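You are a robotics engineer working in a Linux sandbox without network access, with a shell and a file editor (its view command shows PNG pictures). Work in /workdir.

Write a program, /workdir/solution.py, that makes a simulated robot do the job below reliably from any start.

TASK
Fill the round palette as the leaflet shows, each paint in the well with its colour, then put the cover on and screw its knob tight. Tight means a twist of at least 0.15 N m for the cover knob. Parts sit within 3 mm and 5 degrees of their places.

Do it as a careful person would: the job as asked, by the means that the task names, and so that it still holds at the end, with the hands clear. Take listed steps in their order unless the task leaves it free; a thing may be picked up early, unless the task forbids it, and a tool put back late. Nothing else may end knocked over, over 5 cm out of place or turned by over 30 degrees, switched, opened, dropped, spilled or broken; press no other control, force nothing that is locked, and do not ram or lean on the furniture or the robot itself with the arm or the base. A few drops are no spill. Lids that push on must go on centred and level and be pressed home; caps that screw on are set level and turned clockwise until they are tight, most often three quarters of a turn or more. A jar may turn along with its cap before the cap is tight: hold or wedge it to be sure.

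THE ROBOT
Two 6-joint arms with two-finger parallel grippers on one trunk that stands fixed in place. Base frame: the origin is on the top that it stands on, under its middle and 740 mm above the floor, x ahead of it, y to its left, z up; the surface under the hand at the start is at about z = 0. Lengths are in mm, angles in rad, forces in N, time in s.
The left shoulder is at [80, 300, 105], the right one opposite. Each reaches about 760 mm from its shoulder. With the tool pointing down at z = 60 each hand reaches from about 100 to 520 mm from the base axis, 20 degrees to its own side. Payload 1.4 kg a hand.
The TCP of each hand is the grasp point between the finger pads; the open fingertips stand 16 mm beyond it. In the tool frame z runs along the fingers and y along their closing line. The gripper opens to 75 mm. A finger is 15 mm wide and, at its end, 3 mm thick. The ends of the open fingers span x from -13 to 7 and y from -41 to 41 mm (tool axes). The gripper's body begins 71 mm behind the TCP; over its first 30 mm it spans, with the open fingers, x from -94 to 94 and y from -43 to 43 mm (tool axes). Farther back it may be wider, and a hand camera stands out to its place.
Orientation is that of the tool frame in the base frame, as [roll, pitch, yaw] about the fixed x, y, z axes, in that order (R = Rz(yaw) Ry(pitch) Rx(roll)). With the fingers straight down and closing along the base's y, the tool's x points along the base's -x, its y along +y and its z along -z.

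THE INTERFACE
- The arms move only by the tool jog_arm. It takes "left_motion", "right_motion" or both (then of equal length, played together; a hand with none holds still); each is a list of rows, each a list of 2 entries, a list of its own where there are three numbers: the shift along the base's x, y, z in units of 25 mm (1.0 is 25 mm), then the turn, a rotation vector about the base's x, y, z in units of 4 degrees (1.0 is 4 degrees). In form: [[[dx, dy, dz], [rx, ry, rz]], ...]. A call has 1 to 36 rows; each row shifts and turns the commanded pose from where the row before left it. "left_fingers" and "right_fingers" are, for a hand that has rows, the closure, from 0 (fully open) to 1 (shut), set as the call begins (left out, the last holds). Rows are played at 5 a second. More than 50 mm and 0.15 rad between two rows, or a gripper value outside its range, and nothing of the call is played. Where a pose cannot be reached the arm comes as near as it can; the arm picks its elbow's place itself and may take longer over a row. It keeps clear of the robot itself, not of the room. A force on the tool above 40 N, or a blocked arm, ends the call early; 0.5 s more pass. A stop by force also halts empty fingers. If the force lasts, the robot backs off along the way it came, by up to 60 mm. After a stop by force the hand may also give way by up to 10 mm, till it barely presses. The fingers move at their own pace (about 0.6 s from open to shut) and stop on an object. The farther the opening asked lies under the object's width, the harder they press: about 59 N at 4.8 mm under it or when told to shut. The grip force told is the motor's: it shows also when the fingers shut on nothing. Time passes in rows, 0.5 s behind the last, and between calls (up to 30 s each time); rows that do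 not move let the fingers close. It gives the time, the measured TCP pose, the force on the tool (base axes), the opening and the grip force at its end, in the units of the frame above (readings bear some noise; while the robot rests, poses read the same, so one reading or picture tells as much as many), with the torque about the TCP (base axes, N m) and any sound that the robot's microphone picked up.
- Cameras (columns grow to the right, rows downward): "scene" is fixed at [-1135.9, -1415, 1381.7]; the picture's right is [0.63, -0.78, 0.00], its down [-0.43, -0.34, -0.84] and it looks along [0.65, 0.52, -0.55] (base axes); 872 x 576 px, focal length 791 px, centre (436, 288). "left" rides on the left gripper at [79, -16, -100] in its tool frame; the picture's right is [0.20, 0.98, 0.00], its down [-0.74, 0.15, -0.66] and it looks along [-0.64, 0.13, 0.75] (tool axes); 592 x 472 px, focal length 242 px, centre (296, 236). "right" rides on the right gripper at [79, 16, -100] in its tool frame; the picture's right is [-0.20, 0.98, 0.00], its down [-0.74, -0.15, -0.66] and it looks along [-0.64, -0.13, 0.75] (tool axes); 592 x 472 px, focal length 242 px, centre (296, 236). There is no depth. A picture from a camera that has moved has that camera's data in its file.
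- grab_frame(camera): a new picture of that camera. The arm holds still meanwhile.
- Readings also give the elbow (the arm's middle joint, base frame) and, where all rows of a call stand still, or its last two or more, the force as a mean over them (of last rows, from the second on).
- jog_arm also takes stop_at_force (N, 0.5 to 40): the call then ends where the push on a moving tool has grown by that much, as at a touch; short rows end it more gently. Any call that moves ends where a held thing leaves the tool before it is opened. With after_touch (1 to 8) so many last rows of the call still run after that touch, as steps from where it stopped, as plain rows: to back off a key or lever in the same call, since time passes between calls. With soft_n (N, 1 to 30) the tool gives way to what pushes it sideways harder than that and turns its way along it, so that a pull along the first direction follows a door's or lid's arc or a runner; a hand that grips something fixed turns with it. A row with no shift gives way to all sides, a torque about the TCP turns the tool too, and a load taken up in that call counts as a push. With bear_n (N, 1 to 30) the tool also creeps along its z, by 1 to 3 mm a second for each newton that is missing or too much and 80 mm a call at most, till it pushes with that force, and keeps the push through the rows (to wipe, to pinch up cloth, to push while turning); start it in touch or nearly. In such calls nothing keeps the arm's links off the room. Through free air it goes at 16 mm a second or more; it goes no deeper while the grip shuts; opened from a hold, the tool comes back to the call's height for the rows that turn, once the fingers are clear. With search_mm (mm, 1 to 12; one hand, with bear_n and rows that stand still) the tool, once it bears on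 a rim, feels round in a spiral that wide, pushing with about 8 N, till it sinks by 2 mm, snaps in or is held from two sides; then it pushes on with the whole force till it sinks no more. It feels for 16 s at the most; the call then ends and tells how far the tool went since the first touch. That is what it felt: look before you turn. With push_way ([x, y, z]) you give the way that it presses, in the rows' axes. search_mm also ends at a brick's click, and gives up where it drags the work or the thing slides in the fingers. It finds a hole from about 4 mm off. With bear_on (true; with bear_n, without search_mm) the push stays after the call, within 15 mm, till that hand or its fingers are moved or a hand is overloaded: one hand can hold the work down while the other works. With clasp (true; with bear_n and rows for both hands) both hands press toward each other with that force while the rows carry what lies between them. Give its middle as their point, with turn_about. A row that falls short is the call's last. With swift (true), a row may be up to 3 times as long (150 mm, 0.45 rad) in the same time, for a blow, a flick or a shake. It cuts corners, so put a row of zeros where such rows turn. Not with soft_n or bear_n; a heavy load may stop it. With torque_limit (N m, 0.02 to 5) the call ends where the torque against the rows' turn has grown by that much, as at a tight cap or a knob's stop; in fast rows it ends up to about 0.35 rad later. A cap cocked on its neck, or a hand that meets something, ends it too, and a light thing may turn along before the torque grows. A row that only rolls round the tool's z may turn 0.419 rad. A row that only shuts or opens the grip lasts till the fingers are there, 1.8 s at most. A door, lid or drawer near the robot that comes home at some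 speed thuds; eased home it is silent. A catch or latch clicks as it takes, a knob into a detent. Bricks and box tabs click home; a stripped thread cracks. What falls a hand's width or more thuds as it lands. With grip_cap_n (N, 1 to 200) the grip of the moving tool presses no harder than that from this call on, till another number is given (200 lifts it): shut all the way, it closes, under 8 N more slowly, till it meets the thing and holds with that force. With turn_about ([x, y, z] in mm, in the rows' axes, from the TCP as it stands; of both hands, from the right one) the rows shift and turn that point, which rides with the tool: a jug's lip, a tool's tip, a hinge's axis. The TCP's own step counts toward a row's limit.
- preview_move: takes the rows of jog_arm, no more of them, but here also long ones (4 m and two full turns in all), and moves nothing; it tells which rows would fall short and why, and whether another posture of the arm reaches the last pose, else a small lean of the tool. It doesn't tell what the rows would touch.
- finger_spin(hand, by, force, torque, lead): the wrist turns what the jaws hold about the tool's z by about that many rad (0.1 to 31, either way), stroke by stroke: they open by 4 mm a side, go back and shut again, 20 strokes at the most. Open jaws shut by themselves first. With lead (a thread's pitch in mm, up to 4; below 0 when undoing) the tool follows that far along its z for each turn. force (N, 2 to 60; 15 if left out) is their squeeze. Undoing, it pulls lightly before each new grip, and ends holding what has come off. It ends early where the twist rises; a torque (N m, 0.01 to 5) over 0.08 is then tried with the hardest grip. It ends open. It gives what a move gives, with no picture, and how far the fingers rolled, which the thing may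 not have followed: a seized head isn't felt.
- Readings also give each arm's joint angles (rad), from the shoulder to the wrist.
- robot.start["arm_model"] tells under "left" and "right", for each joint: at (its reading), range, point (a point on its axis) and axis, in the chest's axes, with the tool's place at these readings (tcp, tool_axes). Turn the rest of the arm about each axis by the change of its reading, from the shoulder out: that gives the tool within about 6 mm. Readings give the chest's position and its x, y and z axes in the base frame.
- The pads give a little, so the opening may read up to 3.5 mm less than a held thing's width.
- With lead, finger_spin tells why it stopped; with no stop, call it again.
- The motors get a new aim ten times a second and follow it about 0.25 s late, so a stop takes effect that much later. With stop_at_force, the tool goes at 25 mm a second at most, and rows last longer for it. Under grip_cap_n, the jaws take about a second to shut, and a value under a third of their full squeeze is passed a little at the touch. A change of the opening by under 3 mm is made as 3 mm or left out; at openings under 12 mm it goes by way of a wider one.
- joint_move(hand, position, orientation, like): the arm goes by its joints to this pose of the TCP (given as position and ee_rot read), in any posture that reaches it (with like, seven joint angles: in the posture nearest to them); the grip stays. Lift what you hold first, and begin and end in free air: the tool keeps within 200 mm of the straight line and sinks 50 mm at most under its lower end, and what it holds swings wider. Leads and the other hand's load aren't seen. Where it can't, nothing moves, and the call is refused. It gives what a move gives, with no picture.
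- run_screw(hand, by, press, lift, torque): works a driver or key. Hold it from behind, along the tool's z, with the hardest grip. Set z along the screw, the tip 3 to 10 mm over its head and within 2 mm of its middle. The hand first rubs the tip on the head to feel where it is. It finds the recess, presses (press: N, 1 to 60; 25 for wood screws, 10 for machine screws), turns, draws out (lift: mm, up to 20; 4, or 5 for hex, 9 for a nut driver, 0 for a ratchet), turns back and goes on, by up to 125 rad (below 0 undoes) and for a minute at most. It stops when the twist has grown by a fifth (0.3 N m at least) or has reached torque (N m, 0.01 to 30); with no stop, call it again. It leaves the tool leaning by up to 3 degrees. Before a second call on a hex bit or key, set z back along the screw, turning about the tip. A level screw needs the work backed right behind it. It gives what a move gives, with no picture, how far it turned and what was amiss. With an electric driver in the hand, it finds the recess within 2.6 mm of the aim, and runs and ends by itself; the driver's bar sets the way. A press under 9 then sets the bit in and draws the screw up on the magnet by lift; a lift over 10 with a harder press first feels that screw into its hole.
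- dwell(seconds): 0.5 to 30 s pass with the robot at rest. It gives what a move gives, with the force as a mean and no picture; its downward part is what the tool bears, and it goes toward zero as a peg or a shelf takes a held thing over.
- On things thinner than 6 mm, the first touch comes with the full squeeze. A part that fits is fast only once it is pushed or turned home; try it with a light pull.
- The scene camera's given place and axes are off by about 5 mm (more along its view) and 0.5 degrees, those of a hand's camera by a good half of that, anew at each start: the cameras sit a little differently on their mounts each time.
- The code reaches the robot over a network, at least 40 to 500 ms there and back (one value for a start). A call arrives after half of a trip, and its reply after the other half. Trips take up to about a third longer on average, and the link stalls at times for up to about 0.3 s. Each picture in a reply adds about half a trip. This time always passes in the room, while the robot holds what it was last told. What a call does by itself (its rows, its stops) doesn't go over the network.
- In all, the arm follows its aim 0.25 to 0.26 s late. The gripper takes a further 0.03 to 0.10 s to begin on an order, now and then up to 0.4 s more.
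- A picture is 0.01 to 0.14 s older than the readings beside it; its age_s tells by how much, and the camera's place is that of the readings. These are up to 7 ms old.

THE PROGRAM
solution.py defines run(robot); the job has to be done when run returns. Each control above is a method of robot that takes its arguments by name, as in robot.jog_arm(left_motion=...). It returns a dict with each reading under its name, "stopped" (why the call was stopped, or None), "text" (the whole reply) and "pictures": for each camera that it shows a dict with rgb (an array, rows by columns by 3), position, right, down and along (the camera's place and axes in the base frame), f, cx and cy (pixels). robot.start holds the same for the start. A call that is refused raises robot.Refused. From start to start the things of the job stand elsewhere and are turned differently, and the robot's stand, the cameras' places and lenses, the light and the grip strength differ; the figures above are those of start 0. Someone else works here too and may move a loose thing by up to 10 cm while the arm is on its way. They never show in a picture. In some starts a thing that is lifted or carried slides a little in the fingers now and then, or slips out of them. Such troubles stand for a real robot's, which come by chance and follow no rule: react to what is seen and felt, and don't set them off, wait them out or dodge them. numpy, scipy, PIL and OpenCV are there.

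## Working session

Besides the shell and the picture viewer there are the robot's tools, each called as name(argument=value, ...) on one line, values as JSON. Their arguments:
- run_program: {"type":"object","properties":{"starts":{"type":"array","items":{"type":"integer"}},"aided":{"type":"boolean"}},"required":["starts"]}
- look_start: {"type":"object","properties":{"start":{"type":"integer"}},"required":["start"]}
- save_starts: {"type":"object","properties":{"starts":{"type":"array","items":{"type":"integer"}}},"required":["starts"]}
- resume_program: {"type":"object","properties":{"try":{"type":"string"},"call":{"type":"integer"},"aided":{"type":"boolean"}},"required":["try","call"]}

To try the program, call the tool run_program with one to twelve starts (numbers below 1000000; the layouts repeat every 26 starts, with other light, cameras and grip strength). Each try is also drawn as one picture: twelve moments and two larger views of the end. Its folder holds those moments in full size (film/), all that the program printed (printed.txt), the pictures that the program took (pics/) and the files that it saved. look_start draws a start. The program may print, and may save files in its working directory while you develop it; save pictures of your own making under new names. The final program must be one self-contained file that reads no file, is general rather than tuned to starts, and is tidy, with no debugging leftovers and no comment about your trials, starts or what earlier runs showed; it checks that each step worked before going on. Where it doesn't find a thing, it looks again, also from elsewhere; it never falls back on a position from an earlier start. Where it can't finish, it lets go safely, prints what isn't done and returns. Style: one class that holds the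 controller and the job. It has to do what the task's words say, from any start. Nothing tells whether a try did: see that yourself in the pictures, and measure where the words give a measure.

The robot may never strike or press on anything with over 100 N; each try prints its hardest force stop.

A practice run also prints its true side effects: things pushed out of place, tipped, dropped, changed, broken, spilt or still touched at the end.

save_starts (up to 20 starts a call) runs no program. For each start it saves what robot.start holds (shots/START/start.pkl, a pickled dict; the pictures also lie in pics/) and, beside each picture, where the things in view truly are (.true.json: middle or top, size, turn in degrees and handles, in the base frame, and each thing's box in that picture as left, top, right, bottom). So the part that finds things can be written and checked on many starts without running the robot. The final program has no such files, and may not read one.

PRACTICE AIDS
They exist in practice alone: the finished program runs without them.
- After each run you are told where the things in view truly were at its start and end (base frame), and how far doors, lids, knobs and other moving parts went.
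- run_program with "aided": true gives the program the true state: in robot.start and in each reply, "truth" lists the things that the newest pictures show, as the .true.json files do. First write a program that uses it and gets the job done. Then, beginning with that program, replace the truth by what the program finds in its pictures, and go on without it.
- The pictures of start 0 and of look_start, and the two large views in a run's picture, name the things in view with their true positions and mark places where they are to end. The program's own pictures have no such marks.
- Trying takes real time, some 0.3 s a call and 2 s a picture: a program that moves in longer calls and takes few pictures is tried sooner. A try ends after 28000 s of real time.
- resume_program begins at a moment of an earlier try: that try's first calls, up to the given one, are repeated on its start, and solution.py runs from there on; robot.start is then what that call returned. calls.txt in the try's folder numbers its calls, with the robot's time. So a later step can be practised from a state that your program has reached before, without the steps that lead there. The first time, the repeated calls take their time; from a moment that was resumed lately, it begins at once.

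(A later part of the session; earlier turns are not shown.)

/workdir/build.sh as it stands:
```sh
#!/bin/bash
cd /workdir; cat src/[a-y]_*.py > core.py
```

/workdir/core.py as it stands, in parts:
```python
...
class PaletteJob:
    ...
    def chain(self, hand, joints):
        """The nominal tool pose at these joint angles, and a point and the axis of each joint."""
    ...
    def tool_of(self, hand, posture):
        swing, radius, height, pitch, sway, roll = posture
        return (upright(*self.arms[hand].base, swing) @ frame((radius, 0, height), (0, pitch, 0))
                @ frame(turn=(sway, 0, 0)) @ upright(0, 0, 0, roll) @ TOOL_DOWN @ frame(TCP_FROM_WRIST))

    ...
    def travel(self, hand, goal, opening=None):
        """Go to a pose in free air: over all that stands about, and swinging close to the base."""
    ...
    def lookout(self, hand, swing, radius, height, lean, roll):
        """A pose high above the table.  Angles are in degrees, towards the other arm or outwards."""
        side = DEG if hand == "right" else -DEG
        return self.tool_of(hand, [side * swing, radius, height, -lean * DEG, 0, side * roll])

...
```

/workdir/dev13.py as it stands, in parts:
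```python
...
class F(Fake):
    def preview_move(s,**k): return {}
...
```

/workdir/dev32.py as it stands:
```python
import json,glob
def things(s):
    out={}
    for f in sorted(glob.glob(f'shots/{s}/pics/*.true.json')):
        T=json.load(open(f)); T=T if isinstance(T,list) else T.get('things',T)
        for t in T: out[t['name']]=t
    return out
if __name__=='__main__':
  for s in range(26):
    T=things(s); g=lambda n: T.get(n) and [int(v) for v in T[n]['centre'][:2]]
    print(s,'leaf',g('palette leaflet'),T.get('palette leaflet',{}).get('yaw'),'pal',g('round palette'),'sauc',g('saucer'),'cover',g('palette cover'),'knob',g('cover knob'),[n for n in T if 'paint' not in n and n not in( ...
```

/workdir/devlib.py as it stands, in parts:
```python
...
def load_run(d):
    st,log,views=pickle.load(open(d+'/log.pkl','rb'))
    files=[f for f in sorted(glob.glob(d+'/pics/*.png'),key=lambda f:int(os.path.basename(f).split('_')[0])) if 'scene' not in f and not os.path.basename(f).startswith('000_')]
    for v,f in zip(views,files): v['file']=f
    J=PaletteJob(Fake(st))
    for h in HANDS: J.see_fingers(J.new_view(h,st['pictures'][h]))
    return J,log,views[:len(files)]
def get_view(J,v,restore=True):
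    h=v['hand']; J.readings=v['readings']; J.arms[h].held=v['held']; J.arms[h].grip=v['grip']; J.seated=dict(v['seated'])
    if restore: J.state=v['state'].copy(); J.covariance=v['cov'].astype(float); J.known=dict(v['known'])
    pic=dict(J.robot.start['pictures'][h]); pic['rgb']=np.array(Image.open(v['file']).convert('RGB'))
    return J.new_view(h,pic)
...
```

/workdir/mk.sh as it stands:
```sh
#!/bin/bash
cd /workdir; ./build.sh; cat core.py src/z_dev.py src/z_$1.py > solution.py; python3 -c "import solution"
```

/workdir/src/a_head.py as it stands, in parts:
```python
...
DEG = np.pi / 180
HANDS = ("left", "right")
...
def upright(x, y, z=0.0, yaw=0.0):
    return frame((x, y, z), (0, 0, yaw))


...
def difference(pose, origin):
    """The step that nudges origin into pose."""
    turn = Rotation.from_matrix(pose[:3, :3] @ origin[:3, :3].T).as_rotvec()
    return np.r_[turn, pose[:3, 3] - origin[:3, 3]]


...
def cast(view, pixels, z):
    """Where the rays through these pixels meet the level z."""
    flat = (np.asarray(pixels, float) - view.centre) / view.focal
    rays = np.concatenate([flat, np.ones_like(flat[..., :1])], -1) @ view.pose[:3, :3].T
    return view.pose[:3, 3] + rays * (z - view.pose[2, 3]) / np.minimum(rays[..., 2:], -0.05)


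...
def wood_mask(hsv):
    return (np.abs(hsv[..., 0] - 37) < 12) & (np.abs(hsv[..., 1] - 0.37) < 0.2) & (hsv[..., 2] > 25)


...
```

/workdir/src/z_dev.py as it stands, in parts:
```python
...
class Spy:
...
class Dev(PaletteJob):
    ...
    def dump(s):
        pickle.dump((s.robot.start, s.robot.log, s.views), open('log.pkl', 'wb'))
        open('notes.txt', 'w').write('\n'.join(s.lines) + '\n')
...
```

View /workdir/tmp/a.png

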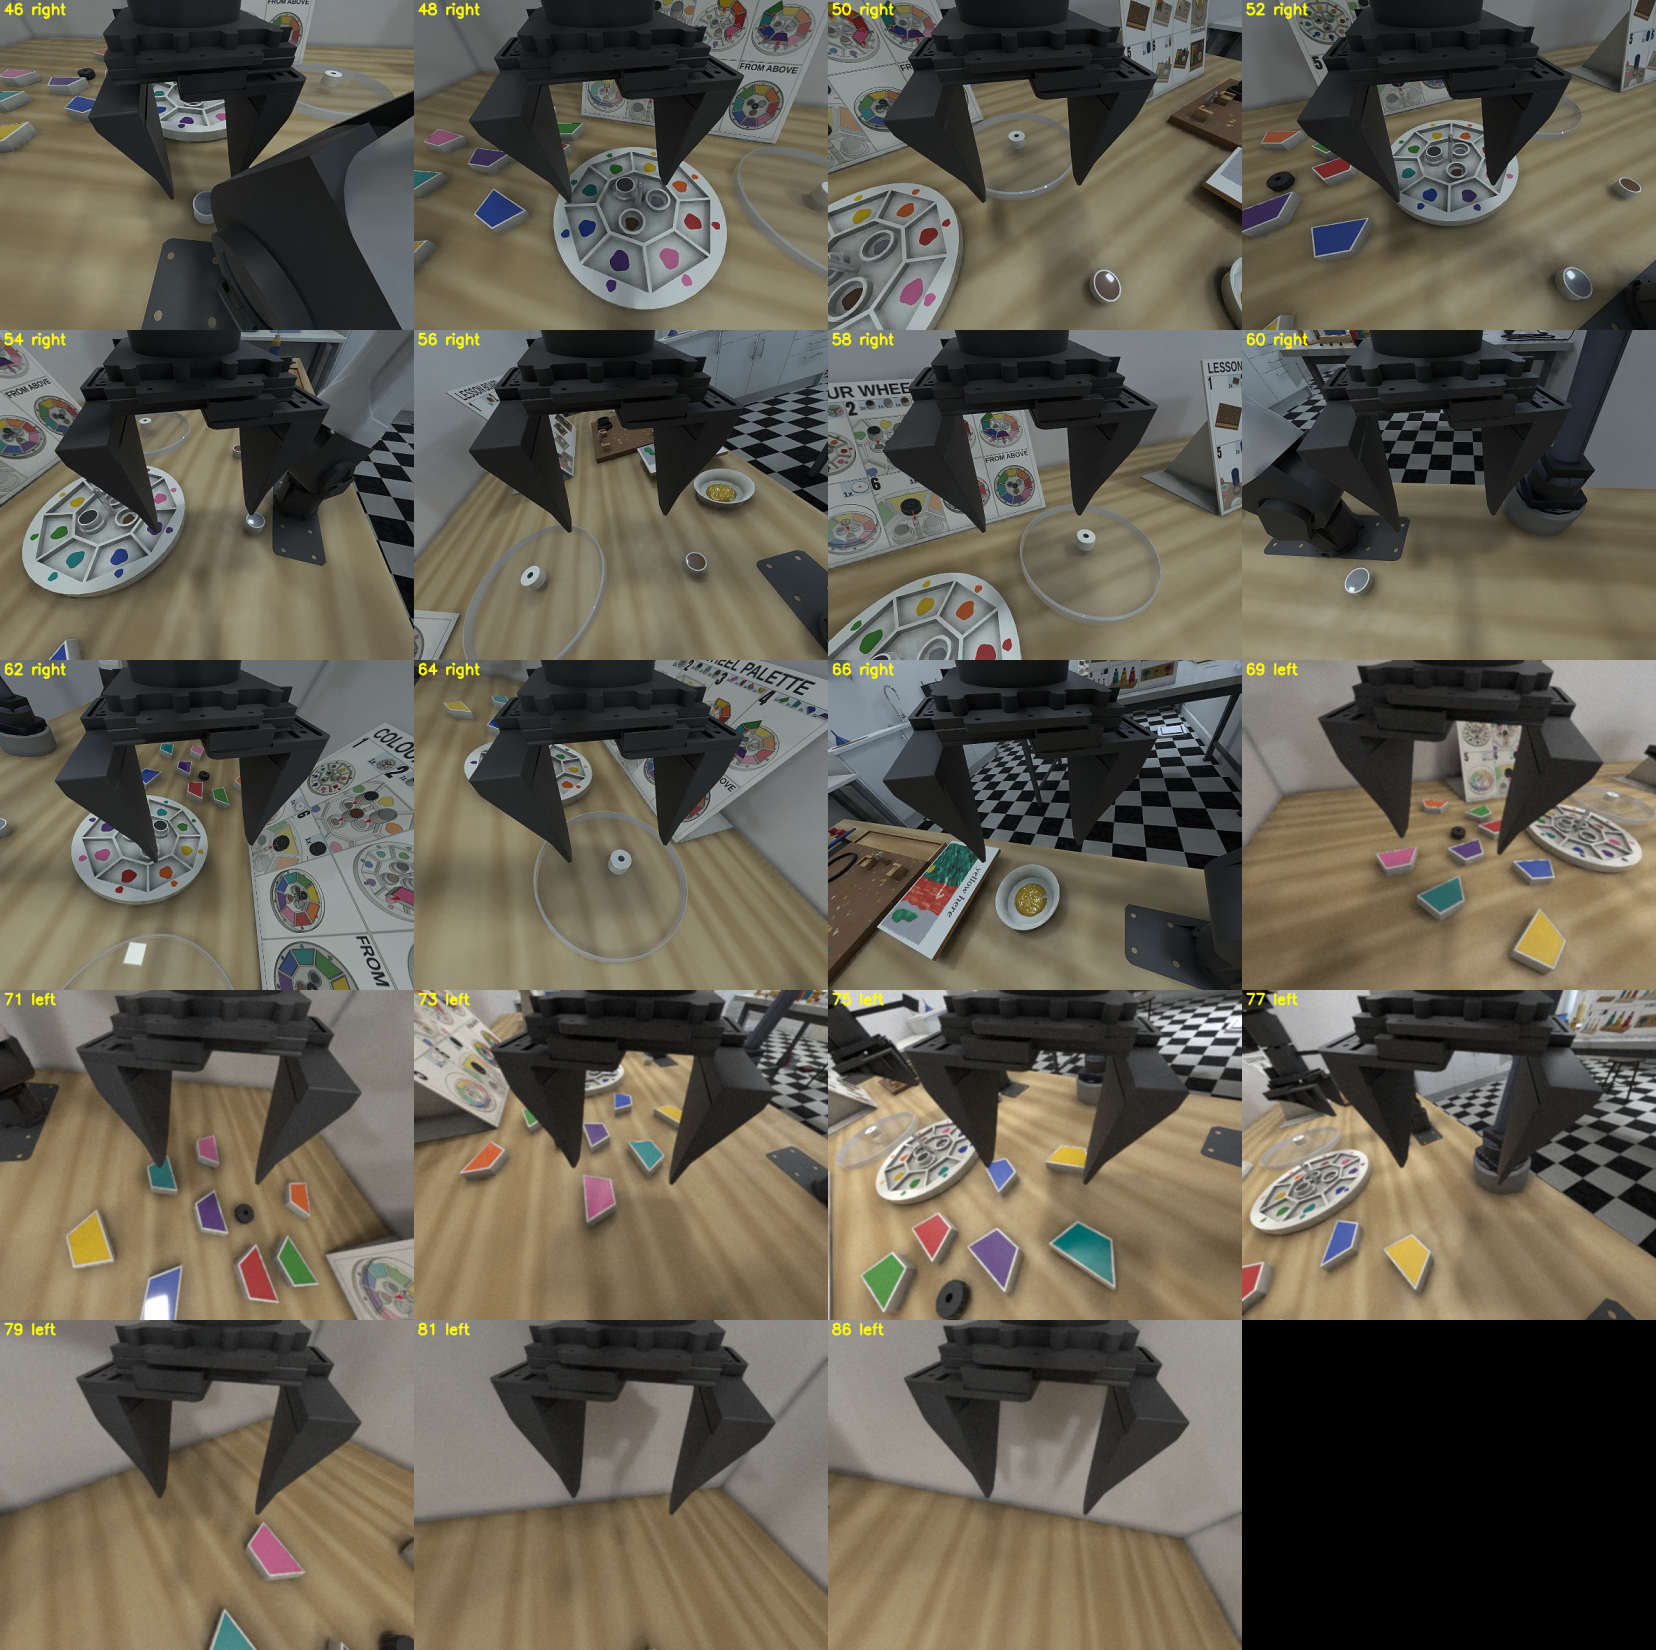

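```bash
cd /workdir && python3 - <<'E'
from devlib import *
for d in ('015_start8','015_start13','015_start5'):
    st,log,views=pickle.load(open(f'runs/{d}/log.pkl','rb'))
    k=0
    for n,name,kw,r in log:
        if name=='jog_arm' and 'out of reach' in r['text']:
            h='left' if 'left_motion' in kw else 'right'
            print(d,n,len(kw[h+'_motion']),r[h+'_position'],np.round(r[h+'_joint angles'],2),[l[40:400] for l in r['text'].split('\n') if 'reach' in l])
        if name=='preview_move' and k<3 and 'short' in r['text']:
            k+=1; print(n,len(kw['right_motion']),{a:b for a,b in r.items() if a!='text'}, r['text'][:900])
J,log,views=load_run('runs/015_start13')
for v in views:
    if v['n'] in (71,79,81,86):
        view=get_view(J,v); w=wood_mask(view.hsv)&(view.clear>0)&(view.hsv[...,1]>0.27)
        w=cv2.erode(w.astype(np.uint8),np.ones((5,5)))
        ys,xs=np.nonzero(w); p=cast(view,np.stack([xs,ys],1),0)
        print(v['n'],np.percentile(p[:,0],[99,99.9]),np.percentile(p[:,1],[99,99.9]))
E
```

```text
015_start8 29 15 [45.0, -137.2, 29.9] [ 1.64 -0.21  0.    2.4   0.93  1.57  0.07] ["ar as the arm can: row 4 (row 4: the arm would meet the robot's body; short by 4.0 mm and 0.035 rad)"]
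34 1 {'stopped': None, 'right hand would fall short': "row 1 (row 1: the arm would meet the robot's body; short by 19.0 mm and 0.017 rad; no clear posture reaches the last pose from here; it does with the tool turned by [-0.262, -0.017, 0.0] rad about the base axes)", 'truth': [{'name': 'round palette', 'centre': [246.0, -48.0, 35.0], 'size': [226.0, 226.0, 70.0], 'yaw': -95.0, 'tilt': 0, 'foot_top_z': [0.0, 70.0]}, {'name': 'blue paint pan', 'centre': [68.0, 110.0, 10.0], 'size': [39.0, 72.0, 20.0], 'yaw': -23.0, 'tilt': 0, 'foot_top_z': [0.0, 20.0]}, {'name': 'red paint pan', 'centre': [260.0, 127.0, 10.0], 'size': [39.0, 72.0, 20.0], 'yaw': -3.0, 'tilt': 0, 'foot_top_z': [0.0, 20.0]}, {'name': 'green paint pan', 'centre': [323.0, 135.0, 10.0], 'size': [39.0, 72.0, 20.0], 'yaw': 12.0, 'tilt': 0, 'foot_top_z': [0.0, 20.0]}, {'name': 'yellow paint pan', 'centre': [129.0, 218.0, 10.0], 'size': [39.0, 72.0, 20.0], 'yaw': 15.0, 'tilt': 0, 'foot_top_z': [0.0, 20.0]}, {'name': 'purple paint pan', 'centre': [252.0, 217.0, 10.0], 'size': [39.0, 72.0, 20.0], 'yaw': 6.0, 'tilt': 0, 'foot_top_z': [0.0, 20.0]}, {'name': 'orange paint pan', 'centre': [398.0, 219.0, 10.0], 'size': [39.0, 72.0, 20.0], 'yaw': 11.0, 'tilt': 0, 'foot_top_z': [0.0, 20.0]}, {'name': 'teal paint pan', 'centre': [171.0, 339.0, 10.0], 'size': [39.0, 72.0, 20.0], 'yaw': 7.0, 'tilt': 0, 'foot_top_z': [0.0, 20.0]}, {'name': 'pink paint pan', 'centre': [242.0, 312.0, 10.0], 'size': [39.0, 72.0, 20.0], 'yaw': -11.0, 'tilt': 0, 'foot_top_z': [0.0, 20.0]}, {'name': 'grey paint pot', 'centre': [76.0, -100.0, 10.0], 'size': [27.0, 27.0, 20.0], 'yaw': -112.0, 'tilt': 0, 'foot_top_z': [0.0, 20.0]}, {'name': 'black paint pot', 'centre': [55.0, -153.0, 10.0], 'size': [27.0, 27.0, 20.0], 'yaw': -61.0, 'tilt': 0, 'foot_top_z':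 [0.0, 20.0]}, {'name': 'brown paint pot', 'centre': [-33.0, -248.0, 10.0], 'size': [27.0, 27.0, 20.0], 'yaw': -84.0, 'tilt': 0, 'foot_top_z': [0.0, 20.0]}, {'name': 'palette cover', 'centre': [256.0, -314.0, 18.0], 'size': [222.0, 222.0, 37.0], 'yaw': -89.0, 'tilt': 0, 'foot_top_z': [0.0, 37.0]}, {'name': 'cover knob', 'centre': [332.0, 304.0, 9.0], 'size': [32.0, 32.0, 17.0], 'yaw': -92.0, 'tilt': 0, 'foot_top_z': [0.0, 17.0]}, {'name': 'saucer', 'centre': [-93.0, -385.0, 14.0], 'size': [100.0, 100.0, 27.0], 'yaw': -90.0, 'tilt': 0, 'foot_top_z': [0.0, 27.0]}, {'name': 'unfinished study', 'centre': [-68.0, -530.0, 33.0], 'size': [127.0, 178.0, 9.0], 'yaw': -90.0, 'tilt': 0, 'foot_top_z': [28.0, 37.0]}]} right hand would fall short: row 1 (row 1: the arm would meet the robot's body; short by 19.0 mm and 0.017 rad; no clear posture reaches the last pose from here; it does with the tool turned by [-0.262, -0.017, 0.0] rad about the base axes)
57 3 {'stopped': None, 'right hand would fall short': "row 3 (row 3: the arm would meet the robot's body; short by 11.0 mm and 0.035 rad; no clear posture reaches the last pose from here; it does with the tool turned by [-0.017, 0.262, 0.0] rad about the base axes)", 'truth': [{'name': 'round palette', 'centre': [246.0, -48.0, 35.0], 'size': [226.0, 226.0, 70.0], 'yaw': -95.0, 'tilt': 0, 'foot_top_z': [0.0, 70.0]}, {'name': 'blue paint pan', 'centre': [68.0, 110.0, 10.0], 'size': [39.0, 72.0, 20.0], 'yaw': -23.0, 'tilt': 0, 'foot_top_z': [0.0, 20.0]}, {'name': 'red paint pan', 'centre': [260.0, 127.0, 10.0], 'size': [39.0, 72.0, 20.0], 'yaw': -3.0, 'tilt': 0, 'foot_top_z': [0.0, 20.0]}, {'name': 'green paint pan', 'centre': [323.0, 135.0, 10.0], 'size': [39.0, 72.0, 20.0], 'yaw': 12.0, 'tilt': 0, 'foot_top_z': [0.0, 20.0]}, {'name':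 'yellow paint pan', 'centre': [129.0, 218.0, 10.0], 'size': [39.0, 72.0, 20.0], 'yaw': 15.0, 'tilt': 0, 'foot_top_z': [0.0, 20.0]}, {'name': 'purple paint pan', 'centre': [252.0, 217.0, 10.0], 'size': [39.0, 72.0, 20.0], 'yaw': 6.0, 'tilt': 0, 'foot_top_z': [0.0, 20.0]}, {'name': 'orange paint pan', 'centre': [398.0, 219.0, 10.0], 'size': [39.0, 72.0, 20.0], 'yaw': 11.0, 'tilt': 0, 'foot_top_z': [0.0, 20.0]}, {'name': 'teal paint pan', 'centre': [171.0, 339.0, 10.0], 'size': [39.0, 72.0, 20.0], 'yaw': 7.0, 'tilt': 0, 'foot_top_z': [0.0, 20.0]}, {'name': 'pink paint pan', 'centre': [242.0, 312.0, 10.0], 'size': [39.0, 72.0, 20.0], 'yaw': -11.0, 'tilt': 0, 'foot_top_z': [0.0, 20.0]}, {'name': 'grey paint pot', 'centre': [76.0, -100.0, 10.0], 'size': [27.0, 27.0, 20.0], 'yaw': -112.0, 'tilt': 0, 'foot_top_z': [0.0, 20.0]}, {'name': 'black paint pot', 'centre': [262.0, -25.0, 22.0], 'size': [27.0, 27.0, 20.0], 'yaw': -83.0, 'tilt': 0, 'foot_top_z': [12.0, 32.0]}, {'name': 'brown paint pot', 'centre': [-33.0, -248.0, 10.0], 'size': [27.0, 27.0, 20.0], 'yaw': -84.0, 'tilt': 0, 'foot_top_z': [0.0, 20.0]}, {'name': 'palette cover', 'centre': [256.0, -314.0, 18.0], 'size': [222.0, 222.0, 37.0], 'yaw': -89.0, 'tilt': 0, 'foot_top_z': [0.0, 37.0]}, {'name': 'cover knob', 'centre': [332.0, 304.0, 9.0], 'size': [32.0, 32.0, 17.0], 'yaw': -92.0, 'tilt': 0, 'foot_top_z': [0.0, 17.0]}, {'name': 'palette leaflet', 'centre': [488.0, -50.0, 133.0], 'size': [420.0, 193.0, 265.0], 'yaw': -90.0, 'tilt': 0, 'foot_top_z': [0.0, 265.0]}]} right hand would fall short: row 3 (row 3: the arm would meet the robot's body; short by 11.0 mm and 0.035 rad; no clear posture reaches the last pose from here; it does with the tool turned by [-0.017, 0.262, 0.0] rad about the base axes)
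015_start8 63 15 [68.6, -86.4, 32.4] [ 1.51 -0.02  0.    2.22  0.91  1.58  0.14] ["ar as the arm can: row 3 (row 3: the arm would meet the robot's body; short by 7.0 mm and 0.052 rad)"]
68 1 {'stopped': None, 'right hand would fall short': "row 1 (row 1: the arm would meet the robot's body; short by 37.0 mm and 0.087 rad; no clear posture reaches the last pose from here; it does with the tool turned by [0.0, 0.524, 0.017] rad about the base axes)", 'truth': [{'name': 'round palette', 'centre': [246.0, -48.0, 35.0], 'size': [226.0, 226.0, 70.0], 'yaw': -95.0, 'tilt': 0, 'foot_top_z': [0.0, 70.0]}, {'name': 'blue paint pan', 'centre': [68.0, 110.0, 10.0], 'size': [39.0, 72.0, 20.0], 'yaw': -23.0, 'tilt': 0, 'foot_top_z': [0.0, 20.0]}, {'name': 'red paint pan', 'centre': [260.0, 127.0, 10.0], 'size': [39.0, 72.0, 20.0], 'yaw': -3.0, 'tilt': 0, 'foot_top_z': [0.0, 20.0]}, {'name': 'green paint pan', 'centre': [323.0, 135.0, 10.0], 'size': [39.0, 72.0, 20.0], 'yaw': 12.0, 'tilt': 0, 'foot_top_z': [0.0, 20.0]}, {'name': 'yellow paint pan', 'centre': [129.0, 218.0, 10.0], 'size': [39.0, 72.0, 20.0], 'yaw': 15.0, 'tilt': 0, 'foot_top_z': [0.0, 20.0]}, {'name': 'purple paint pan', 'centre': [252.0, 217.0, 10.0], 'size': [39.0, 72.0, 20.0], 'yaw': 6.0, 'tilt': 0, 'foot_top_z': [0.0, 20.0]}, {'name': 'orange paint pan', 'centre': [398.0, 219.0, 10.0], 'size': [39.0, 72.0, 20.0], 'yaw': 11.0, 'tilt': 0, 'foot_top_z': [0.0, 20.0]}, {'name': 'teal paint pan', 'centre': [171.0, 339.0, 10.0], 'size': [39.0, 72.0, 20.0], 'yaw': 7.0, 'tilt': 0, 'foot_top_z': [0.0, 20.0]}, {'name': 'pink paint pan', 'centre': [242.0, 312.0, 10.0], 'size': [39.0, 72.0, 20.0], 'yaw': -11.0, 'tilt': 0, 'foot_top_z': [0.0, 20.0]}, {'name': 'grey paint pot', 'centre': [76.0, -100.0, 10.0], 'size': [27.0, 27.0,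 20.0], 'yaw': -112.0, 'tilt': 0, 'foot_top_z': [0.0, 20.0]}, {'name': 'black paint pot', 'centre': [262.0, -25.0, 22.0], 'size': [27.0, 27.0, 20.0], 'yaw': -83.0, 'tilt': 0, 'foot_top_z': [12.0, 32.0]}, {'name': 'brown paint pot', 'centre': [-33.0, -248.0, 10.0], 'size': [27.0, 27.0, 20.0], 'yaw': -84.0, 'tilt': 0, 'foot_top_z': [0.0, 20.0]}, {'name': 'palette cover', 'centre': [256.0, -314.0, 18.0], 'size': [222.0, 222.0, 37.0], 'yaw': -89.0, 'tilt': 0, 'foot_top_z': [0.0, 37.0]}, {'name': 'cover knob', 'centre': [332.0, 304.0, 9.0], 'size': [32.0, 32.0, 17.0], 'yaw': -92.0, 'tilt': 0, 'foot_top_z': [0.0, 17.0]}, {'name': 'saucer', 'centre': [-93.0, -385.0, 14.0], 'size': [100.0, 100.0, 27.0], 'yaw': -90.0, 'tilt': 0, 'foot_top_z': [0.0, 27.0]}, {'name': 'palette leaflet', 'centre': [488.0, -50.0, 133.0], 'size': [420.0, 193.0, 265.0], 'yaw': -90.0, 'tilt': 0, 'foot_top_z': [0.0, 265.0]}]} right hand would fall short: row 1 (row 1: the arm would meet the robot's body; short by 37.0 mm and 0.087 rad; no clear posture reaches the last pose from here; it does with the tool turned by [0.0, 0.524, 0.017] rad about the base axes)
015_start8 106 16 [-5.0, -227.7, 77.1] [ 2.19 -0.56  0.    2.41  1.26  1.55  0.18] ["ar as the arm can: row 4 (row 4: the arm would meet the robot's body; short by 22.0 mm and 0.122 rad)"]
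015_start8 110 13 [9.1, -221.7, 112.4] [ 2.1  -0.56  0.    2.27  1.4   1.55  0.02] ["ar as the arm can: row 1 (row 1: the arm would meet the robot's body; short by 7.0 mm and 0.035 rad)"]
40 3 {'stopped': None, 'right hand would fall short': "row 3 (row 3: the arm would meet the robot's body; short by 77.0 mm and 0.035 rad; no clear posture reaches the last pose from here)", 'truth': [{'name': 'round palette', 'centre': [341.0, -200.0, 35.0], 'size': [226.0, 226.0, 70.0], 'yaw': -95.0, 'tilt': 0, 'foot_top_z': [0.0, 70.0]}, {'name': 'blue paint pan', 'centre': [284.0, -17.0, 10.0], 'size': [39.0, 72.0, 20.0], 'yaw': -16.0, 'tilt': 0, 'foot_top_z': [0.0, 20.0]}, {'name': 'red paint pan', 'centre': [408.0, -21.0, 10.0], 'size': [39.0, 72.0, 20.0], 'yaw': 4.0, 'tilt': 0, 'foot_top_z': [0.0, 20.0]}, {'name': 'green paint pan', 'centre': [474.0, -21.0, 10.0], 'size': [39.0, 72.0, 20.0], 'yaw': 13.0, 'tilt': 0, 'foot_top_z': [0.0, 20.0]}, {'name': 'yellow paint pan', 'centre': [200.0, 60.0, 10.0], 'size': [39.0, 72.0, 20.0], 'yaw': 21.0, 'tilt': 0, 'foot_top_z': [0.0, 20.0]}, {'name': 'purple paint pan', 'centre': [363.0, 72.0, 10.0], 'size': [39.0, 72.0, 20.0], 'yaw': 4.0, 'tilt': 0, 'foot_top_z': [0.0, 20.0]}, {'name': 'orange paint pan', 'centre': [546.0, 79.0, 10.0], 'size': [39.0, 72.0, 20.0], 'yaw': -27.0, 'tilt': 0, 'foot_top_z': [0.0, 20.0]}, {'name': 'teal paint pan', 'centre': [294.0, 147.0, 10.0], 'size': [39.0, 72.0, 20.0], 'yaw': 8.0, 'tilt': 0, 'foot_top_z': [0.0, 20.0]}, {'name': 'pink paint pan', 'centre': [387.0, 198.0, 10.0], 'size': [39.0, 72.0, 20.0], 'yaw': -5.0, 'tilt': 0, 'foot_top_z': [0.0, 20.0]}, {'name': 'grey paint pot', 'centre': [125.0, -238.0, 10.0], 'size': [27.0, 27.0, 20.0], 'yaw': -71.0, 'tilt': 0, 'foot_top_z': [0.0, 20.0]}, {'name': 'black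 paint pot', 'centre': [358.0, -177.0, 22.0], 'size': [27.0, 27.0, 20.0], 'yaw': -20.0, 'tilt': 0, 'foot_top_z': [12.0, 32.0]}, {'name': 'brown paint pot', 'centre': [172.0, -415.0, 10.0], 'size': [27.0, 27.0, 20.0], 'yaw': -100.0, 'tilt': 0, 'foot_top_z': [0.0, 20.0]}, {'name': 'palette cover', 'centre': [414.0, -454.0, 18.0], 'size': [222.0, 222.0, 37.0], 'yaw': -90.0, 'tilt': 0, 'foot_top_z': [0.0, 37.0]}, {'name': 'cover knob', 'centre': [426.0, 64.0, 9.0], 'size': [32.0, 32.0, 17.0], 'yaw': -58.0, 'tilt': 0, 'foot_top_z': [0.0, 17.0]}, {'name': 'palette leaflet', 'centre': [646.0, -233.0, 133.0], 'size': [420.0, 193.0, 265.0], 'yaw': -91.0, 'tilt': 0, 'foot_top_z': [0.0, 265.0]}]} right hand would fall short: row 3 (row 3: the arm would meet the robot's body; short by 77.0 mm and 0.035 rad; no clear posture reaches the last pose from here)
41 3 {'stopped': None, 'right hand would fall short': "row 3 (row 3: the arm would meet the robot's body; short by 72.0 mm and 0.035 rad; no clear posture reaches the last pose from here)", 'truth': [{'name': 'round palette', 'centre': [341.0, -200.0, 35.0], 'size': [226.0, 226.0, 70.0], 'yaw': -95.0, 'tilt': 0, 'foot_top_z': [0.0, 70.0]}, {'name': 'blue paint pan', 'centre': [284.0, -17.0, 10.0], 'size': [39.0, 72.0, 20.0], 'yaw': -16.0, 'tilt': 0, 'foot_top_z': [0.0, 20.0]}, {'name': 'red paint pan', 'centre': [408.0, -21.0, 10.0], 'size': [39.0, 72.0, 20.0], 'yaw': 4.0, 'tilt': 0, 'foot_top_z': [0.0, 20.0]}, {'name': 'green paint pan', 'centre': [474.0, -21.0, 10.0], 'size': [39.0, 72.0, 20.0], 'yaw': 13.0, 'tilt': 0, 'foot_top_z': [0.0, 20.0]}, {'name': 'yellow paint pan', 'centre': [200.0, 60.0, 10.0], 'size': [39.0, 72.0, 20.0], 'yaw': 21.0, 'tilt': 0, 'foot_top_z': [0.0, 20.0]}, {'name': 'purple paint pan', 'centre': [363.0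, 72.0, 10.0], 'size': [39.0, 72.0, 20.0], 'yaw': 4.0, 'tilt': 0, 'foot_top_z': [0.0, 20.0]}, {'name': 'orange paint pan', 'centre': [546.0, 79.0, 10.0], 'size': [39.0, 72.0, 20.0], 'yaw': -27.0, 'tilt': 0, 'foot_top_z': [0.0, 20.0]}, {'name': 'teal paint pan', 'centre': [294.0, 147.0, 10.0], 'size': [39.0, 72.0, 20.0], 'yaw': 8.0, 'tilt': 0, 'foot_top_z': [0.0, 20.0]}, {'name': 'pink paint pan', 'centre': [387.0, 198.0, 10.0], 'size': [39.0, 72.0, 20.0], 'yaw': -5.0, 'tilt': 0, 'foot_top_z': [0.0, 20.0]}, {'name': 'grey paint pot', 'centre': [125.0, -238.0, 10.0], 'size': [27.0, 27.0, 20.0], 'yaw': -71.0, 'tilt': 0, 'foot_top_z': [0.0, 20.0]}, {'name': 'black paint pot', 'centre': [358.0, -177.0, 22.0], 'size': [27.0, 27.0, 20.0], 'yaw': -20.0, 'tilt': 0, 'foot_top_z': [12.0, 32.0]}, {'name': 'brown paint pot', 'centre': [172.0, -415.0, 10.0], 'size': [27.0, 27.0, 20.0], 'yaw': -100.0, 'tilt': 0, 'foot_top_z': [0.0, 20.0]}, {'name': 'palette cover', 'centre': [414.0, -454.0, 18.0], 'size': [222.0, 222.0, 37.0], 'yaw': -90.0, 'tilt': 0, 'foot_top_z': [0.0, 37.0]}, {'name': 'cover knob', 'centre': [426.0, 64.0, 9.0], 'size': [32.0, 32.0, 17.0], 'yaw': -58.0, 'tilt': 0, 'foot_top_z': [0.0, 17.0]}, {'name': 'palette leaflet', 'centre': [646.0, -233.0, 133.0], 'size': [420.0, 193.0, 265.0], 'yaw': -91.0, 'tilt': 0, 'foot_top_z': [0.0, 265.0]}]} right hand would fall short: row 3 (row 3: the arm would meet the robot's body; short by 72.0 mm and 0.035 rad; no clear posture reaches the last pose from here)
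42 3 {'stopped': None, 'right hand would fall short': "row 3 (row 3: the arm would meet the robot's body; short by 72.0 mm and 0.122 rad; no clear posture reaches the last pose from here; it does with the tool turned by [-0.506, 0.105, 0.0] rad about the base axes)", 'truth': [{'name': 'round palette', 'centre': [341.0, -200.0, 35.0], 'size': [226.0, 226.0, 70.0], 'yaw': -95.0, 'tilt': 0, 'foot_top_z': [0.0, 70.0]}, {'name': 'blue paint pan', 'centre': [284.0, -17.0, 10.0], 'size': [39.0, 72.0, 20.0], 'yaw': -16.0, 'tilt': 0, 'foot_top_z': [0.0, 20.0]}, {'name': 'red paint pan', 'centre': [408.0, -21.0, 10.0], 'size': [39.0, 72.0, 20.0], 'yaw': 4.0, 'tilt': 0, 'foot_top_z': [0.0, 20.0]}, {'name': 'green paint pan', 'centre': [474.0, -21.0, 10.0], 'size': [39.0, 72.0, 20.0], 'yaw': 13.0, 'tilt': 0, 'foot_top_z': [0.0, 20.0]}, {'name': 'yellow paint pan', 'centre': [200.0, 60.0, 10.0], 'size': [39.0, 72.0, 20.0], 'yaw': 21.0, 'tilt': 0, 'foot_top_z': [0.0, 20.0]}, {'name': 'purple paint pan', 'centre': [363.0, 72.0, 10.0], 'size': [39.0, 72.0, 20.0], 'yaw': 4.0, 'tilt': 0, 'foot_top_z': [0.0, 20.0]}, {'name': 'orange paint pan', 'centre': [546.0, 79.0, 10.0], 'size': [39.0, 72.0, 20.0], 'yaw': -27.0, 'tilt': 0, 'foot_top_z': [0.0, 20.0]}, {'name': 'teal paint pan', 'centre': [294.0, 147.0, 10.0], 'size': [39.0, 72.0, 20.0], 'yaw': 8.0, 'tilt': 0, 'foot_top_z': [0.0, 20.0]}, {'name': 'pink paint pan', 'centre': [387.0, 198.0, 10.0], 'size': [39.0, 72.0, 20.0], 'yaw': -5.0, 'tilt': 0, 'foot_top_z': [0.0, 20.0]}, {'name': 'grey paint pot', 'centre': [125.0, -238.0, 10.0], 'size': [27.0, 27.0, 20.0], 'yaw': -71.0, 'tilt': 0, 'foot_top_z': [0.0, 20.0]}, {'name': 'black paint pot', 'centre': [358.0, -177.0, 22.0], 'size': [27.0, 27.0, 20.0], 'yaw': -20.0, 'tilt': 0, 'foot_top_z':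 [12.0, 32.0]}, {'name': 'brown paint pot', 'centre': [172.0, -415.0, 10.0], 'size': [27.0, 27.0, 20.0], 'yaw': -100.0, 'tilt': 0, 'foot_top_z': [0.0, 20.0]}, {'name': 'palette cover', 'centre': [414.0, -454.0, 18.0], 'size': [222.0, 222.0, 37.0], 'yaw': -90.0, 'tilt': 0, 'foot_top_z': [0.0, 37.0]}, {'name': 'cover knob', 'centre': [426.0, 64.0, 9.0], 'size': [32.0, 32.0, 17.0], 'yaw': -58.0, 'tilt': 0, 'foot_top_z': [0.0, 17.0]}, {'name': 'palette leaflet', 'centre': [646.0, -233.0, 133.0], 'size': [420.0, 193.0, 265.0], 'yaw': -91.0, 'tilt': 0, 'foot_top_z': [0.0, 265.0]}]} right hand would fall short: row 3 (row 3: the arm would meet the robot's body; short by 72.0 mm and 0.122 rad; no clear posture reaches the last pose from here; it does with the tool turned by [-0.506, 0.105, 0.0] rad about the base axes)
015_start13 102 15 [119.8, -231.1, 29.3] [ 0.63 -0.56  0.    2.6   1.07  1.54  0.33] ["ar as the arm can: row 4 (row 4: the arm would meet the robot's body; short by 5.0 mm and 0.035 rad)"]
015_start13 144 3 [121.1, -235.3, 95.5] [ 0.58 -0.58  0.    2.35  1.37  1.54  0.34] ["ar as the arm can: row 1 (row 1: the arm would meet the robot's body; short by 4.0 mm and 0.017 rad)"]
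015_start13 158 15 [122.1, -231.7, 25.8] [ 0.62 -0.56  0.    2.62  1.05  1.54  0.34] ["ar as the arm can: row 4 (row 4: the arm would meet the robot's body; short by 3.0 mm and 0.017 rad)"]
20 2 {'stopped': None, 'right hand would fall short': "row 2 (row 2: the arm would meet the robot's body; short by 60.0 mm and 0.087 rad; no clear posture reaches the last pose from here)", 'truth': [{'name': 'round palette', 'centre': [260.0, -113.0, 35.0], 'size': [226.0, 226.0, 70.0], 'yaw': -87.0, 'tilt': 0, 'foot_top_z': [0.0, 70.0]}, {'name': 'blue paint pan', 'centre': [90.0, -15.0, 10.0], 'size': [39.0, 72.0, 20.0], 'yaw': -18.0, 'tilt': 0, 'foot_top_z': [0.0, 20.0]}, {'name': 'red paint pan', 'centre': [164.0, 63.0, 10.0], 'size': [39.0, 72.0, 20.0], 'yaw': -9.0, 'tilt': 0, 'foot_top_z': [0.0, 20.0]}, {'name': 'green paint pan', 'centre': [375.0, 77.0, 10.0], 'size': [39.0, 72.0, 20.0], 'yaw': 25.0, 'tilt': 0, 'foot_top_z': [0.0, 20.0]}, {'name': 'yellow paint pan', 'centre': [233.0, 65.0, 10.0], 'size': [39.0, 72.0, 20.0], 'yaw': 0.0, 'tilt': 0, 'foot_top_z': [0.0, 20.0]}, {'name': 'purple paint pan', 'centre': [232.0, 170.0, 10.0], 'size': [39.0, 72.0, 20.0], 'yaw': -2.0, 'tilt': 0, 'foot_top_z': [0.0, 20.0]}, {'name': 'orange paint pan', 'centre': [340.0, 173.0, 10.0], 'size': [39.0, 72.0, 20.0], 'yaw': -13.0, 'tilt': 0, 'foot_top_z': [0.0, 20.0]}, {'name': 'teal paint pan', 'centre': [173.0, 159.0, 10.0], 'size': [39.0, 72.0, 20.0], 'yaw': 3.0, 'tilt': 0, 'foot_top_z': [0.0, 20.0]}, {'name': 'pink paint pan', 'centre': [188.0, 271.0, 10.0], 'size': [39.0, 72.0, 20.0], 'yaw': -33.0, 'tilt': 0, 'foot_top_z': [0.0, 20.0]}, {'name': 'grey paint pot', 'centre': [61.0, -174.0, 10.0], 'size': [27.0, 27.0, 20.0], 'yaw': -73.0, 'tilt': 0, 'foot_top_z': [0.0, 20.0]}, {'name': 'black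 paint pot', 'centre': [163.0, -313.0, 10.0], 'size': [27.0, 27.0, 20.0], 'yaw': -99.0, 'tilt': 0, 'foot_top_z': [0.0, 20.0]}, {'name': 'brown paint pot', 'centre': [123.0, -372.0, 10.0], 'size': [27.0, 27.0, 20.0], 'yaw': -114.0, 'tilt': 0, 'foot_top_z': [0.0, 20.0]}, {'name': 'palette cover', 'centre': [360.0, -401.0, 18.0], 'size': [222.0, 222.0, 37.0], 'yaw': -72.0, 'tilt': 0, 'foot_top_z': [0.0, 37.0]}, {'name': 'cover knob', 'centre': [406.0, 295.0, 9.0], 'size': [32.0, 32.0, 17.0], 'yaw': -72.0, 'tilt': 0, 'foot_top_z': [0.0, 17.0]}, {'name': 'saucer', 'centre': [-43.0, -435.0, 14.0], 'size': [100.0, 100.0, 27.0], 'yaw': -90.0, 'tilt': 0, 'foot_top_z': [0.0, 27.0]}, {'name': 'unfinished study', 'centre': [-18.0, -580.0, 33.0], 'size': [127.0, 178.0, 9.0], 'yaw': -90.0, 'tilt': 0, 'foot_top_z': [28.0, 37.0]}]} right hand would fall short: row 2 (row 2: the arm would meet the robot's body; short by 60.0 mm and 0.087 rad; no clear posture reaches the last pose from here)
21 2 {'stopped': None, 'right hand would fall short': "row 2 (row 2: the arm would meet the robot's body; short by 50.0 mm and 0.017 rad; no clear posture reaches the last pose from here; it does with the tool turned by [-0.489, 0.175, -0.017] rad about the base axes)", 'truth': [{'name': 'round palette', 'centre': [260.0, -113.0, 35.0], 'size': [226.0, 226.0, 70.0], 'yaw': -87.0, 'tilt': 0, 'foot_top_z': [0.0, 70.0]}, {'name': 'blue paint pan', 'centre': [90.0, -15.0, 10.0], 'size': [39.0, 72.0, 20.0], 'yaw': -18.0, 'tilt': 0, 'foot_top_z': [0.0, 20.0]}, {'name': 'red paint pan', 'centre': [164.0, 63.0, 10.0], 'size': [39.0, 72.0, 20.0], 'yaw': -9.0, 'tilt': 0, 'foot_top_z': [0.0, 20.0]}, {'name': 'green paint pan', 'centre': [375.0, 77.0, 10.0], 'size': [39.0, 72.0, 20.0], 'yaw': 25.0, 'tilt': 0, 'foot_top_z':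 [0.0, 20.0]}, {'name': 'yellow paint pan', 'centre': [233.0, 65.0, 10.0], 'size': [39.0, 72.0, 20.0], 'yaw': 0.0, 'tilt': 0, 'foot_top_z': [0.0, 20.0]}, {'name': 'purple paint pan', 'centre': [232.0, 170.0, 10.0], 'size': [39.0, 72.0, 20.0], 'yaw': -2.0, 'tilt': 0, 'foot_top_z': [0.0, 20.0]}, {'name': 'orange paint pan', 'centre': [340.0, 173.0, 10.0], 'size': [39.0, 72.0, 20.0], 'yaw': -13.0, 'tilt': 0, 'foot_top_z': [0.0, 20.0]}, {'name': 'teal paint pan', 'centre': [173.0, 159.0, 10.0], 'size': [39.0, 72.0, 20.0], 'yaw': 3.0, 'tilt': 0, 'foot_top_z': [0.0, 20.0]}, {'name': 'pink paint pan', 'centre': [188.0, 271.0, 10.0], 'size': [39.0, 72.0, 20.0], 'yaw': -33.0, 'tilt': 0, 'foot_top_z': [0.0, 20.0]}, {'name': 'grey paint pot', 'centre': [61.0, -174.0, 10.0], 'size': [27.0, 27.0, 20.0], 'yaw': -73.0, 'tilt': 0, 'foot_top_z': [0.0, 20.0]}, {'name': 'black paint pot', 'centre': [163.0, -313.0, 10.0], 'size': [27.0, 27.0, 20.0], 'yaw': -99.0, 'tilt': 0, 'foot_top_z': [0.0, 20.0]}, {'name': 'brown paint pot', 'centre': [123.0, -372.0, 10.0], 'size': [27.0, 27.0, 20.0], 'yaw': -114.0, 'tilt': 0, 'foot_top_z': [0.0, 20.0]}, {'name': 'palette cover', 'centre': [360.0, -401.0, 18.0], 'size': [222.0, 222.0, 37.0], 'yaw': -72.0, 'tilt': 0, 'foot_top_z': [0.0, 37.0]}, {'name': 'cover knob', 'centre': [406.0, 295.0, 9.0], 'size': [32.0, 32.0, 17.0], 'yaw': -72.0, 'tilt': 0, 'foot_top_z': [0.0, 17.0]}, {'name': 'saucer', 'centre': [-43.0, -435.0, 14.0], 'size': [100.0, 100.0, 27.0], 'yaw': -90.0, 'tilt': 0, 'foot_top_z': [0.0, 27.0]}, {'name': 'unfinished study', 'centre': [-18.0, -580.0, 33.0], 'size': [127.0, 178.0, 9.0], 'yaw': -90.0, 'tilt': 0, 'foot_top_z': [28.0, 37.0]}]} right hand would fall short: row 2 (row 2: the arm would meet the robot's body; short by 50.0 mm and 0.017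 rad; no clear posture reaches the last pose from here; it does with the tool turned by [-0.489, 0.175, -0.017] rad about the base axes)
22 2 {'stopped': None, 'right hand would fall short': "row 2 (row 2: the arm would meet the robot's body; short by 61.0 mm and 0.192 rad; no clear posture reaches the last pose from here; it does with the tool turned by [0.297, 0.436, 0.0] rad about the base axes)", 'truth': [{'name': 'round palette', 'centre': [260.0, -113.0, 35.0], 'size': [226.0, 226.0, 70.0], 'yaw': -87.0, 'tilt': 0, 'foot_top_z': [0.0, 70.0]}, {'name': 'blue paint pan', 'centre': [90.0, -15.0, 10.0], 'size': [39.0, 72.0, 20.0], 'yaw': -18.0, 'tilt': 0, 'foot_top_z': [0.0, 20.0]}, {'name': 'red paint pan', 'centre': [164.0, 63.0, 10.0], 'size': [39.0, 72.0, 20.0], 'yaw': -9.0, 'tilt': 0, 'foot_top_z': [0.0, 20.0]}, {'name': 'green paint pan', 'centre': [375.0, 77.0, 10.0], 'size': [39.0, 72.0, 20.0], 'yaw': 25.0, 'tilt': 0, 'foot_top_z': [0.0, 20.0]}, {'name': 'yellow paint pan', 'centre': [233.0, 65.0, 10.0], 'size': [39.0, 72.0, 20.0], 'yaw': 0.0, 'tilt': 0, 'foot_top_z': [0.0, 20.0]}, {'name': 'purple paint pan', 'centre': [232.0, 170.0, 10.0], 'size': [39.0, 72.0, 20.0], 'yaw': -2.0, 'tilt': 0, 'foot_top_z': [0.0, 20.0]}, {'name': 'orange paint pan', 'centre': [340.0, 173.0, 10.0], 'size': [39.0, 72.0, 20.0], 'yaw': -13.0, 'tilt': 0, 'foot_top_z': [0.0, 20.0]}, {'name': 'teal paint pan', 'centre': [173.0, 159.0, 10.0], 'size': [39.0, 72.0, 20.0], 'yaw': 3.0, 'tilt': 0, 'foot_top_z': [0.0, 20.0]}, {'name': 'pink paint pan', 'centre': [188.0, 271.0, 10.0], 'size': [39.0, 72.0, 20.0], 'yaw': -33.0, 'tilt': 0, 'foot_top_z': [0.0, 20.0]}, {'name': 'grey paint pot', 'centre': [61.0, -174.0, 10.0], 'size': [27.0, 27.0, 20.0], 'yaw': -73.0, 'tilt': 0, 'foot_top_z': [0.0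, 20.0]}, {'name': 'black paint pot', 'centre': [163.0, -313.0, 10.0], 'size': [27.0, 27.0, 20.0], 'yaw': -99.0, 'tilt': 0, 'foot_top_z': [0.0, 20.0]}, {'name': 'brown paint pot', 'centre': [123.0, -372.0, 10.0], 'size': [27.0, 27.0, 20.0], 'yaw': -114.0, 'tilt': 0, 'foot_top_z': [0.0, 20.0]}, {'name': 'palette cover', 'centre': [360.0, -401.0, 18.0], 'size': [222.0, 222.0, 37.0], 'yaw': -72.0, 'tilt': 0, 'foot_top_z': [0.0, 37.0]}, {'name': 'cover knob', 'centre': [406.0, 295.0, 9.0], 'size': [32.0, 32.0, 17.0], 'yaw': -72.0, 'tilt': 0, 'foot_top_z': [0.0, 17.0]}, {'name': 'saucer', 'centre': [-43.0, -435.0, 14.0], 'size': [100.0, 100.0, 27.0], 'yaw': -90.0, 'tilt': 0, 'foot_top_z': [0.0, 27.0]}, {'name': 'unfinished study', 'centre': [-18.0, -580.0, 33.0], 'size': [127.0, 178.0, 9.0], 'yaw': -90.0, 'tilt': 0, 'foot_top_z': [28.0, 37.0]}]} right hand would fall short: row 2 (row 2: the arm would meet the robot's body; short by 61.0 mm and 0.192 rad; no clear posture reaches the last pose from here; it does with the tool turned by [0.297, 0.436, 0.0] rad about the base axes)
71 [724.67 741.35] [417.05 437.29]
79 [690.09 732.  ] [439.98 448.83]
81 [727.55 738.92] [444.07 449.06]
86 [722.93 733.75] [445.94 451.06]
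```

```bash
cd /workdir && python3 - <<'E'
from dev32 import things
import numpy as np
for s in range(26):
    T=things(s)
    P={n.split()[0]:t['centre'][:2] for n,t in T.items() if 'pan' in n or 'knob' in n}
    Q={n.split()[0]:t['centre'][:2] for n,t in T.items() if 'pot' in n}
    pol=lambda p,b:(int(np.hypot(p[0]-b[0],p[1]-b[1])),int(np.degrees(np.arctan2(p[1]-b[1],p[0]-b[0]))))
    a=np.array(list(P.values()))
    print(s,len(P),'ymax',a[:,1].max(),'xmin',a[:,0].min(),'nearest left base',min(pol(p,(60,300)) for p in a),'pole',min(int(np.hypot(*p)) for p in list(a)+list(Q.values())),'pots',[pol(p,(60,-300)) for p in Q.values()])
E
```

```text
0 9 ymax 195.0 xmin 170.0 nearest left base (215, -30) pole 188 pots [(165, -24), (197, -40), (261, -51)]
1 9 ymax 239.0 xmin 127.0 nearest left base (178, -19) pole 135 pots [(145, -15), (167, -41)]
2 7 ymax 182.0 xmin 221.0 nearest left base (271, -53) pole 235 pots [(189, -18), (116, 5), (133, -57)]
3 8 ymax 237.0 xmin 255.0 nearest left base (214, -19) pole 228 pots [(118, 61), (144, -15), (130, -44)]
4 9 ymax 204.0 xmin 208.0 nearest left base (263, -55) pole 223 pots [(148, 19), (129, -49), (258, -53)]
5 9 ymax 295.0 xmin 90.0 nearest left base (131, -12) pole 91 pots [(126, 89), (95, -48)]
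6 9 ymax 213.0 xmin 169.0 nearest left base (226, -24) pole 186 pots [(177, -21), (152, -45), (227, -46)]
7 9 ymax 161.0 xmin 199.0 nearest left base (258, -37) pole 209 pots [(174, -3), (105, -13), (186, -25)]
8 9 ymax 339.0 xmin 68.0 nearest left base (107, -49) pole 125 pots [(200, 85), (147, 91), (106, 150)]
9 7 ymax 188.0 xmin 309.0 nearest left base (309, -23) pole 277 pots [(110, 36), (197, -29), (282, -49)]
10 8 ymax 187.0 xmin 237.0 nearest left base (313, -46) pole 238 pots [(153, -28), (205, -27), (181, -61)]
11 9 ymax 221.0 xmin 207.0 nearest left base (209, -44) pole 209 pots [(183, -25), (210, -38), (171, -51)]
12 9 ymax 180.0 xmin 192.0 nearest left base (269, -27) pole 211 pots [(192, -23), (132, -28), (189, -57)]
13 9 ymax 198.0 xmin 200.0 nearest left base (277, -59) pole 208 pots [(89, 43), (229, -27), (160, -45)]
14 9 ymax 196.0 xmin 191.0 nearest left base (244, -33) pole 219 pots [(142, -29), (198, -38), (282, -53)]
15 9 ymax 182.0 xmin 243.0 nearest left base (284, -39) pole 243 pots [(98, 38), (207, -22), (109, -30)]
16 9 ymax 216.0 xmin 258.0 nearest left base (237, -28) pole 259 pots [(185, -24), (98, -18), (191, -47)]
17 9 ymax 246.0 xmin 171.0 nearest left base (125, -27) pole 185 pots [(94, 37), (195, -44)]
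18 9 ymax 263.0 xmin 183.0 nearest left base (196, -10) pole 209 pots [(124, 43), (114, -41)]
19 7 ymax 139.0 xmin 264.0 nearest left base (259, -38) pole 280 pots [(181, -26), (150, -2), (202, -61)]
20 8 ymax 214.0 xmin 214.0 nearest left base (249, -29) pole 228 pots [(174, -24), (192, -38), (269, -48)]
21 9 ymax 214.0 xmin 207.0 nearest left base (261, -19) pole 212 pots [(190, -23), (211, -41)]
22 9 ymax 174.0 xmin 177.0 nearest left base (199, -53) pole 225 pots [(210, -20), (174, -39), (286, -46)]
23 9 ymax 184.0 xmin 187.0 nearest left base (196, -37) pole 234 pots [(164, -6), (96, -18), (214, -52)]
24 9 ymax 213.0 xmin 223.0 nearest left base (196, -34) pole 227 pots [(168, -13), (224, -29), (144, -53)]
25 9 ymax 207.0 xmin 163.0 nearest left base (184, -56) pole 213 pots [(178, 13), (148, -14), (136, -50)]
```

```bash
cd /workdir && cat > src/z_exp8.py <<'E'
import re
def run(robot):
    J = Dev(Spy(robot)); out = []
    for h in HANDS:
        J.state[J.arms[h].states] = 0
    J.known['palette'] = upright(340, -200)
    for h in HANDS:
        J.travel(h, J.lookout(h, 0, 260, 190, 0, 0), 49)
    def ray(h, postures):
        poses = [J.chain(h, J.arms[h].aim)[0]] + [J.tool_of(h, p) for p in postures]
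        rows = [[(s[3:] / 25).tolist(), (s[:3] / (4 * DEG)).tolist()] for s in (difference(b, a) for a, b in zip(poses, poses[1:]))]
        try:
            r = robot.preview_move(**{h + '_motion': rows}).get(f'{h} hand would fall short')
        except robot.Refused as e:
            r = 'refused ' + str(e)
        out.append((h, np.array(postures), r))
    def height(z, pitch, roll, sway=0):
        return z - J.tool_of('right', [0, 200, 0, pitch, sway, roll])[2, 3]
    t = time.time()
    for z, pitch, roll in itertools.product((20, 55, 90, 135), (-20, 0, 12, 24, 36), (-112, -84, -56, -28, 0, 28, 56, 84, 112)):
        p, r = pitch * DEG, roll * DEG
        ray('right', [[0, rad, height(z, p, r), p, 0, r] for rad in np.linspace(270 + 2 * pitch, 60 + 2 * pitch, 36)])
    for z, sway, roll in itertools.product((20, 90), (-20, 20), (-112, -56, 0, 56, 112)):
        s, r = sway * DEG, roll * DEG
        ray('right', [[0, rad, height(z, 0, r, s), 0, s, r] for rad in np.linspace(270, 60, 36)])
    for z, pitch, roll in itertools.product((20, 90), (0, 24), (-112, -56, 0, 56, 112)):
        p, r = pitch * DEG, roll * DEG
        ray('left', [[0, rad, height(z, p, r), p, 0, r] for rad in np.linspace(270 + 2 * pitch, 60 + 2 * pitch, 36)])
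    for h, z, rad, roll in itertools.product(HANDS, (20, 70, 140), (190, 250, 320), (-112, -56, 0, 56, 112)):
        side = 1 if h == 'right' else -1
        ray(h, [[side * sw * DEG, rad, height(z, 0, roll * DEG), 0, 0, roll * DEG] for sw in np.linspace(45, 145, 36)])
    pickle.dump(out, open('rays.pkl', 'wb'))
    print(len(out), time.time() - t)
E
./mk.sh exp8
```

```text
(no output)
```

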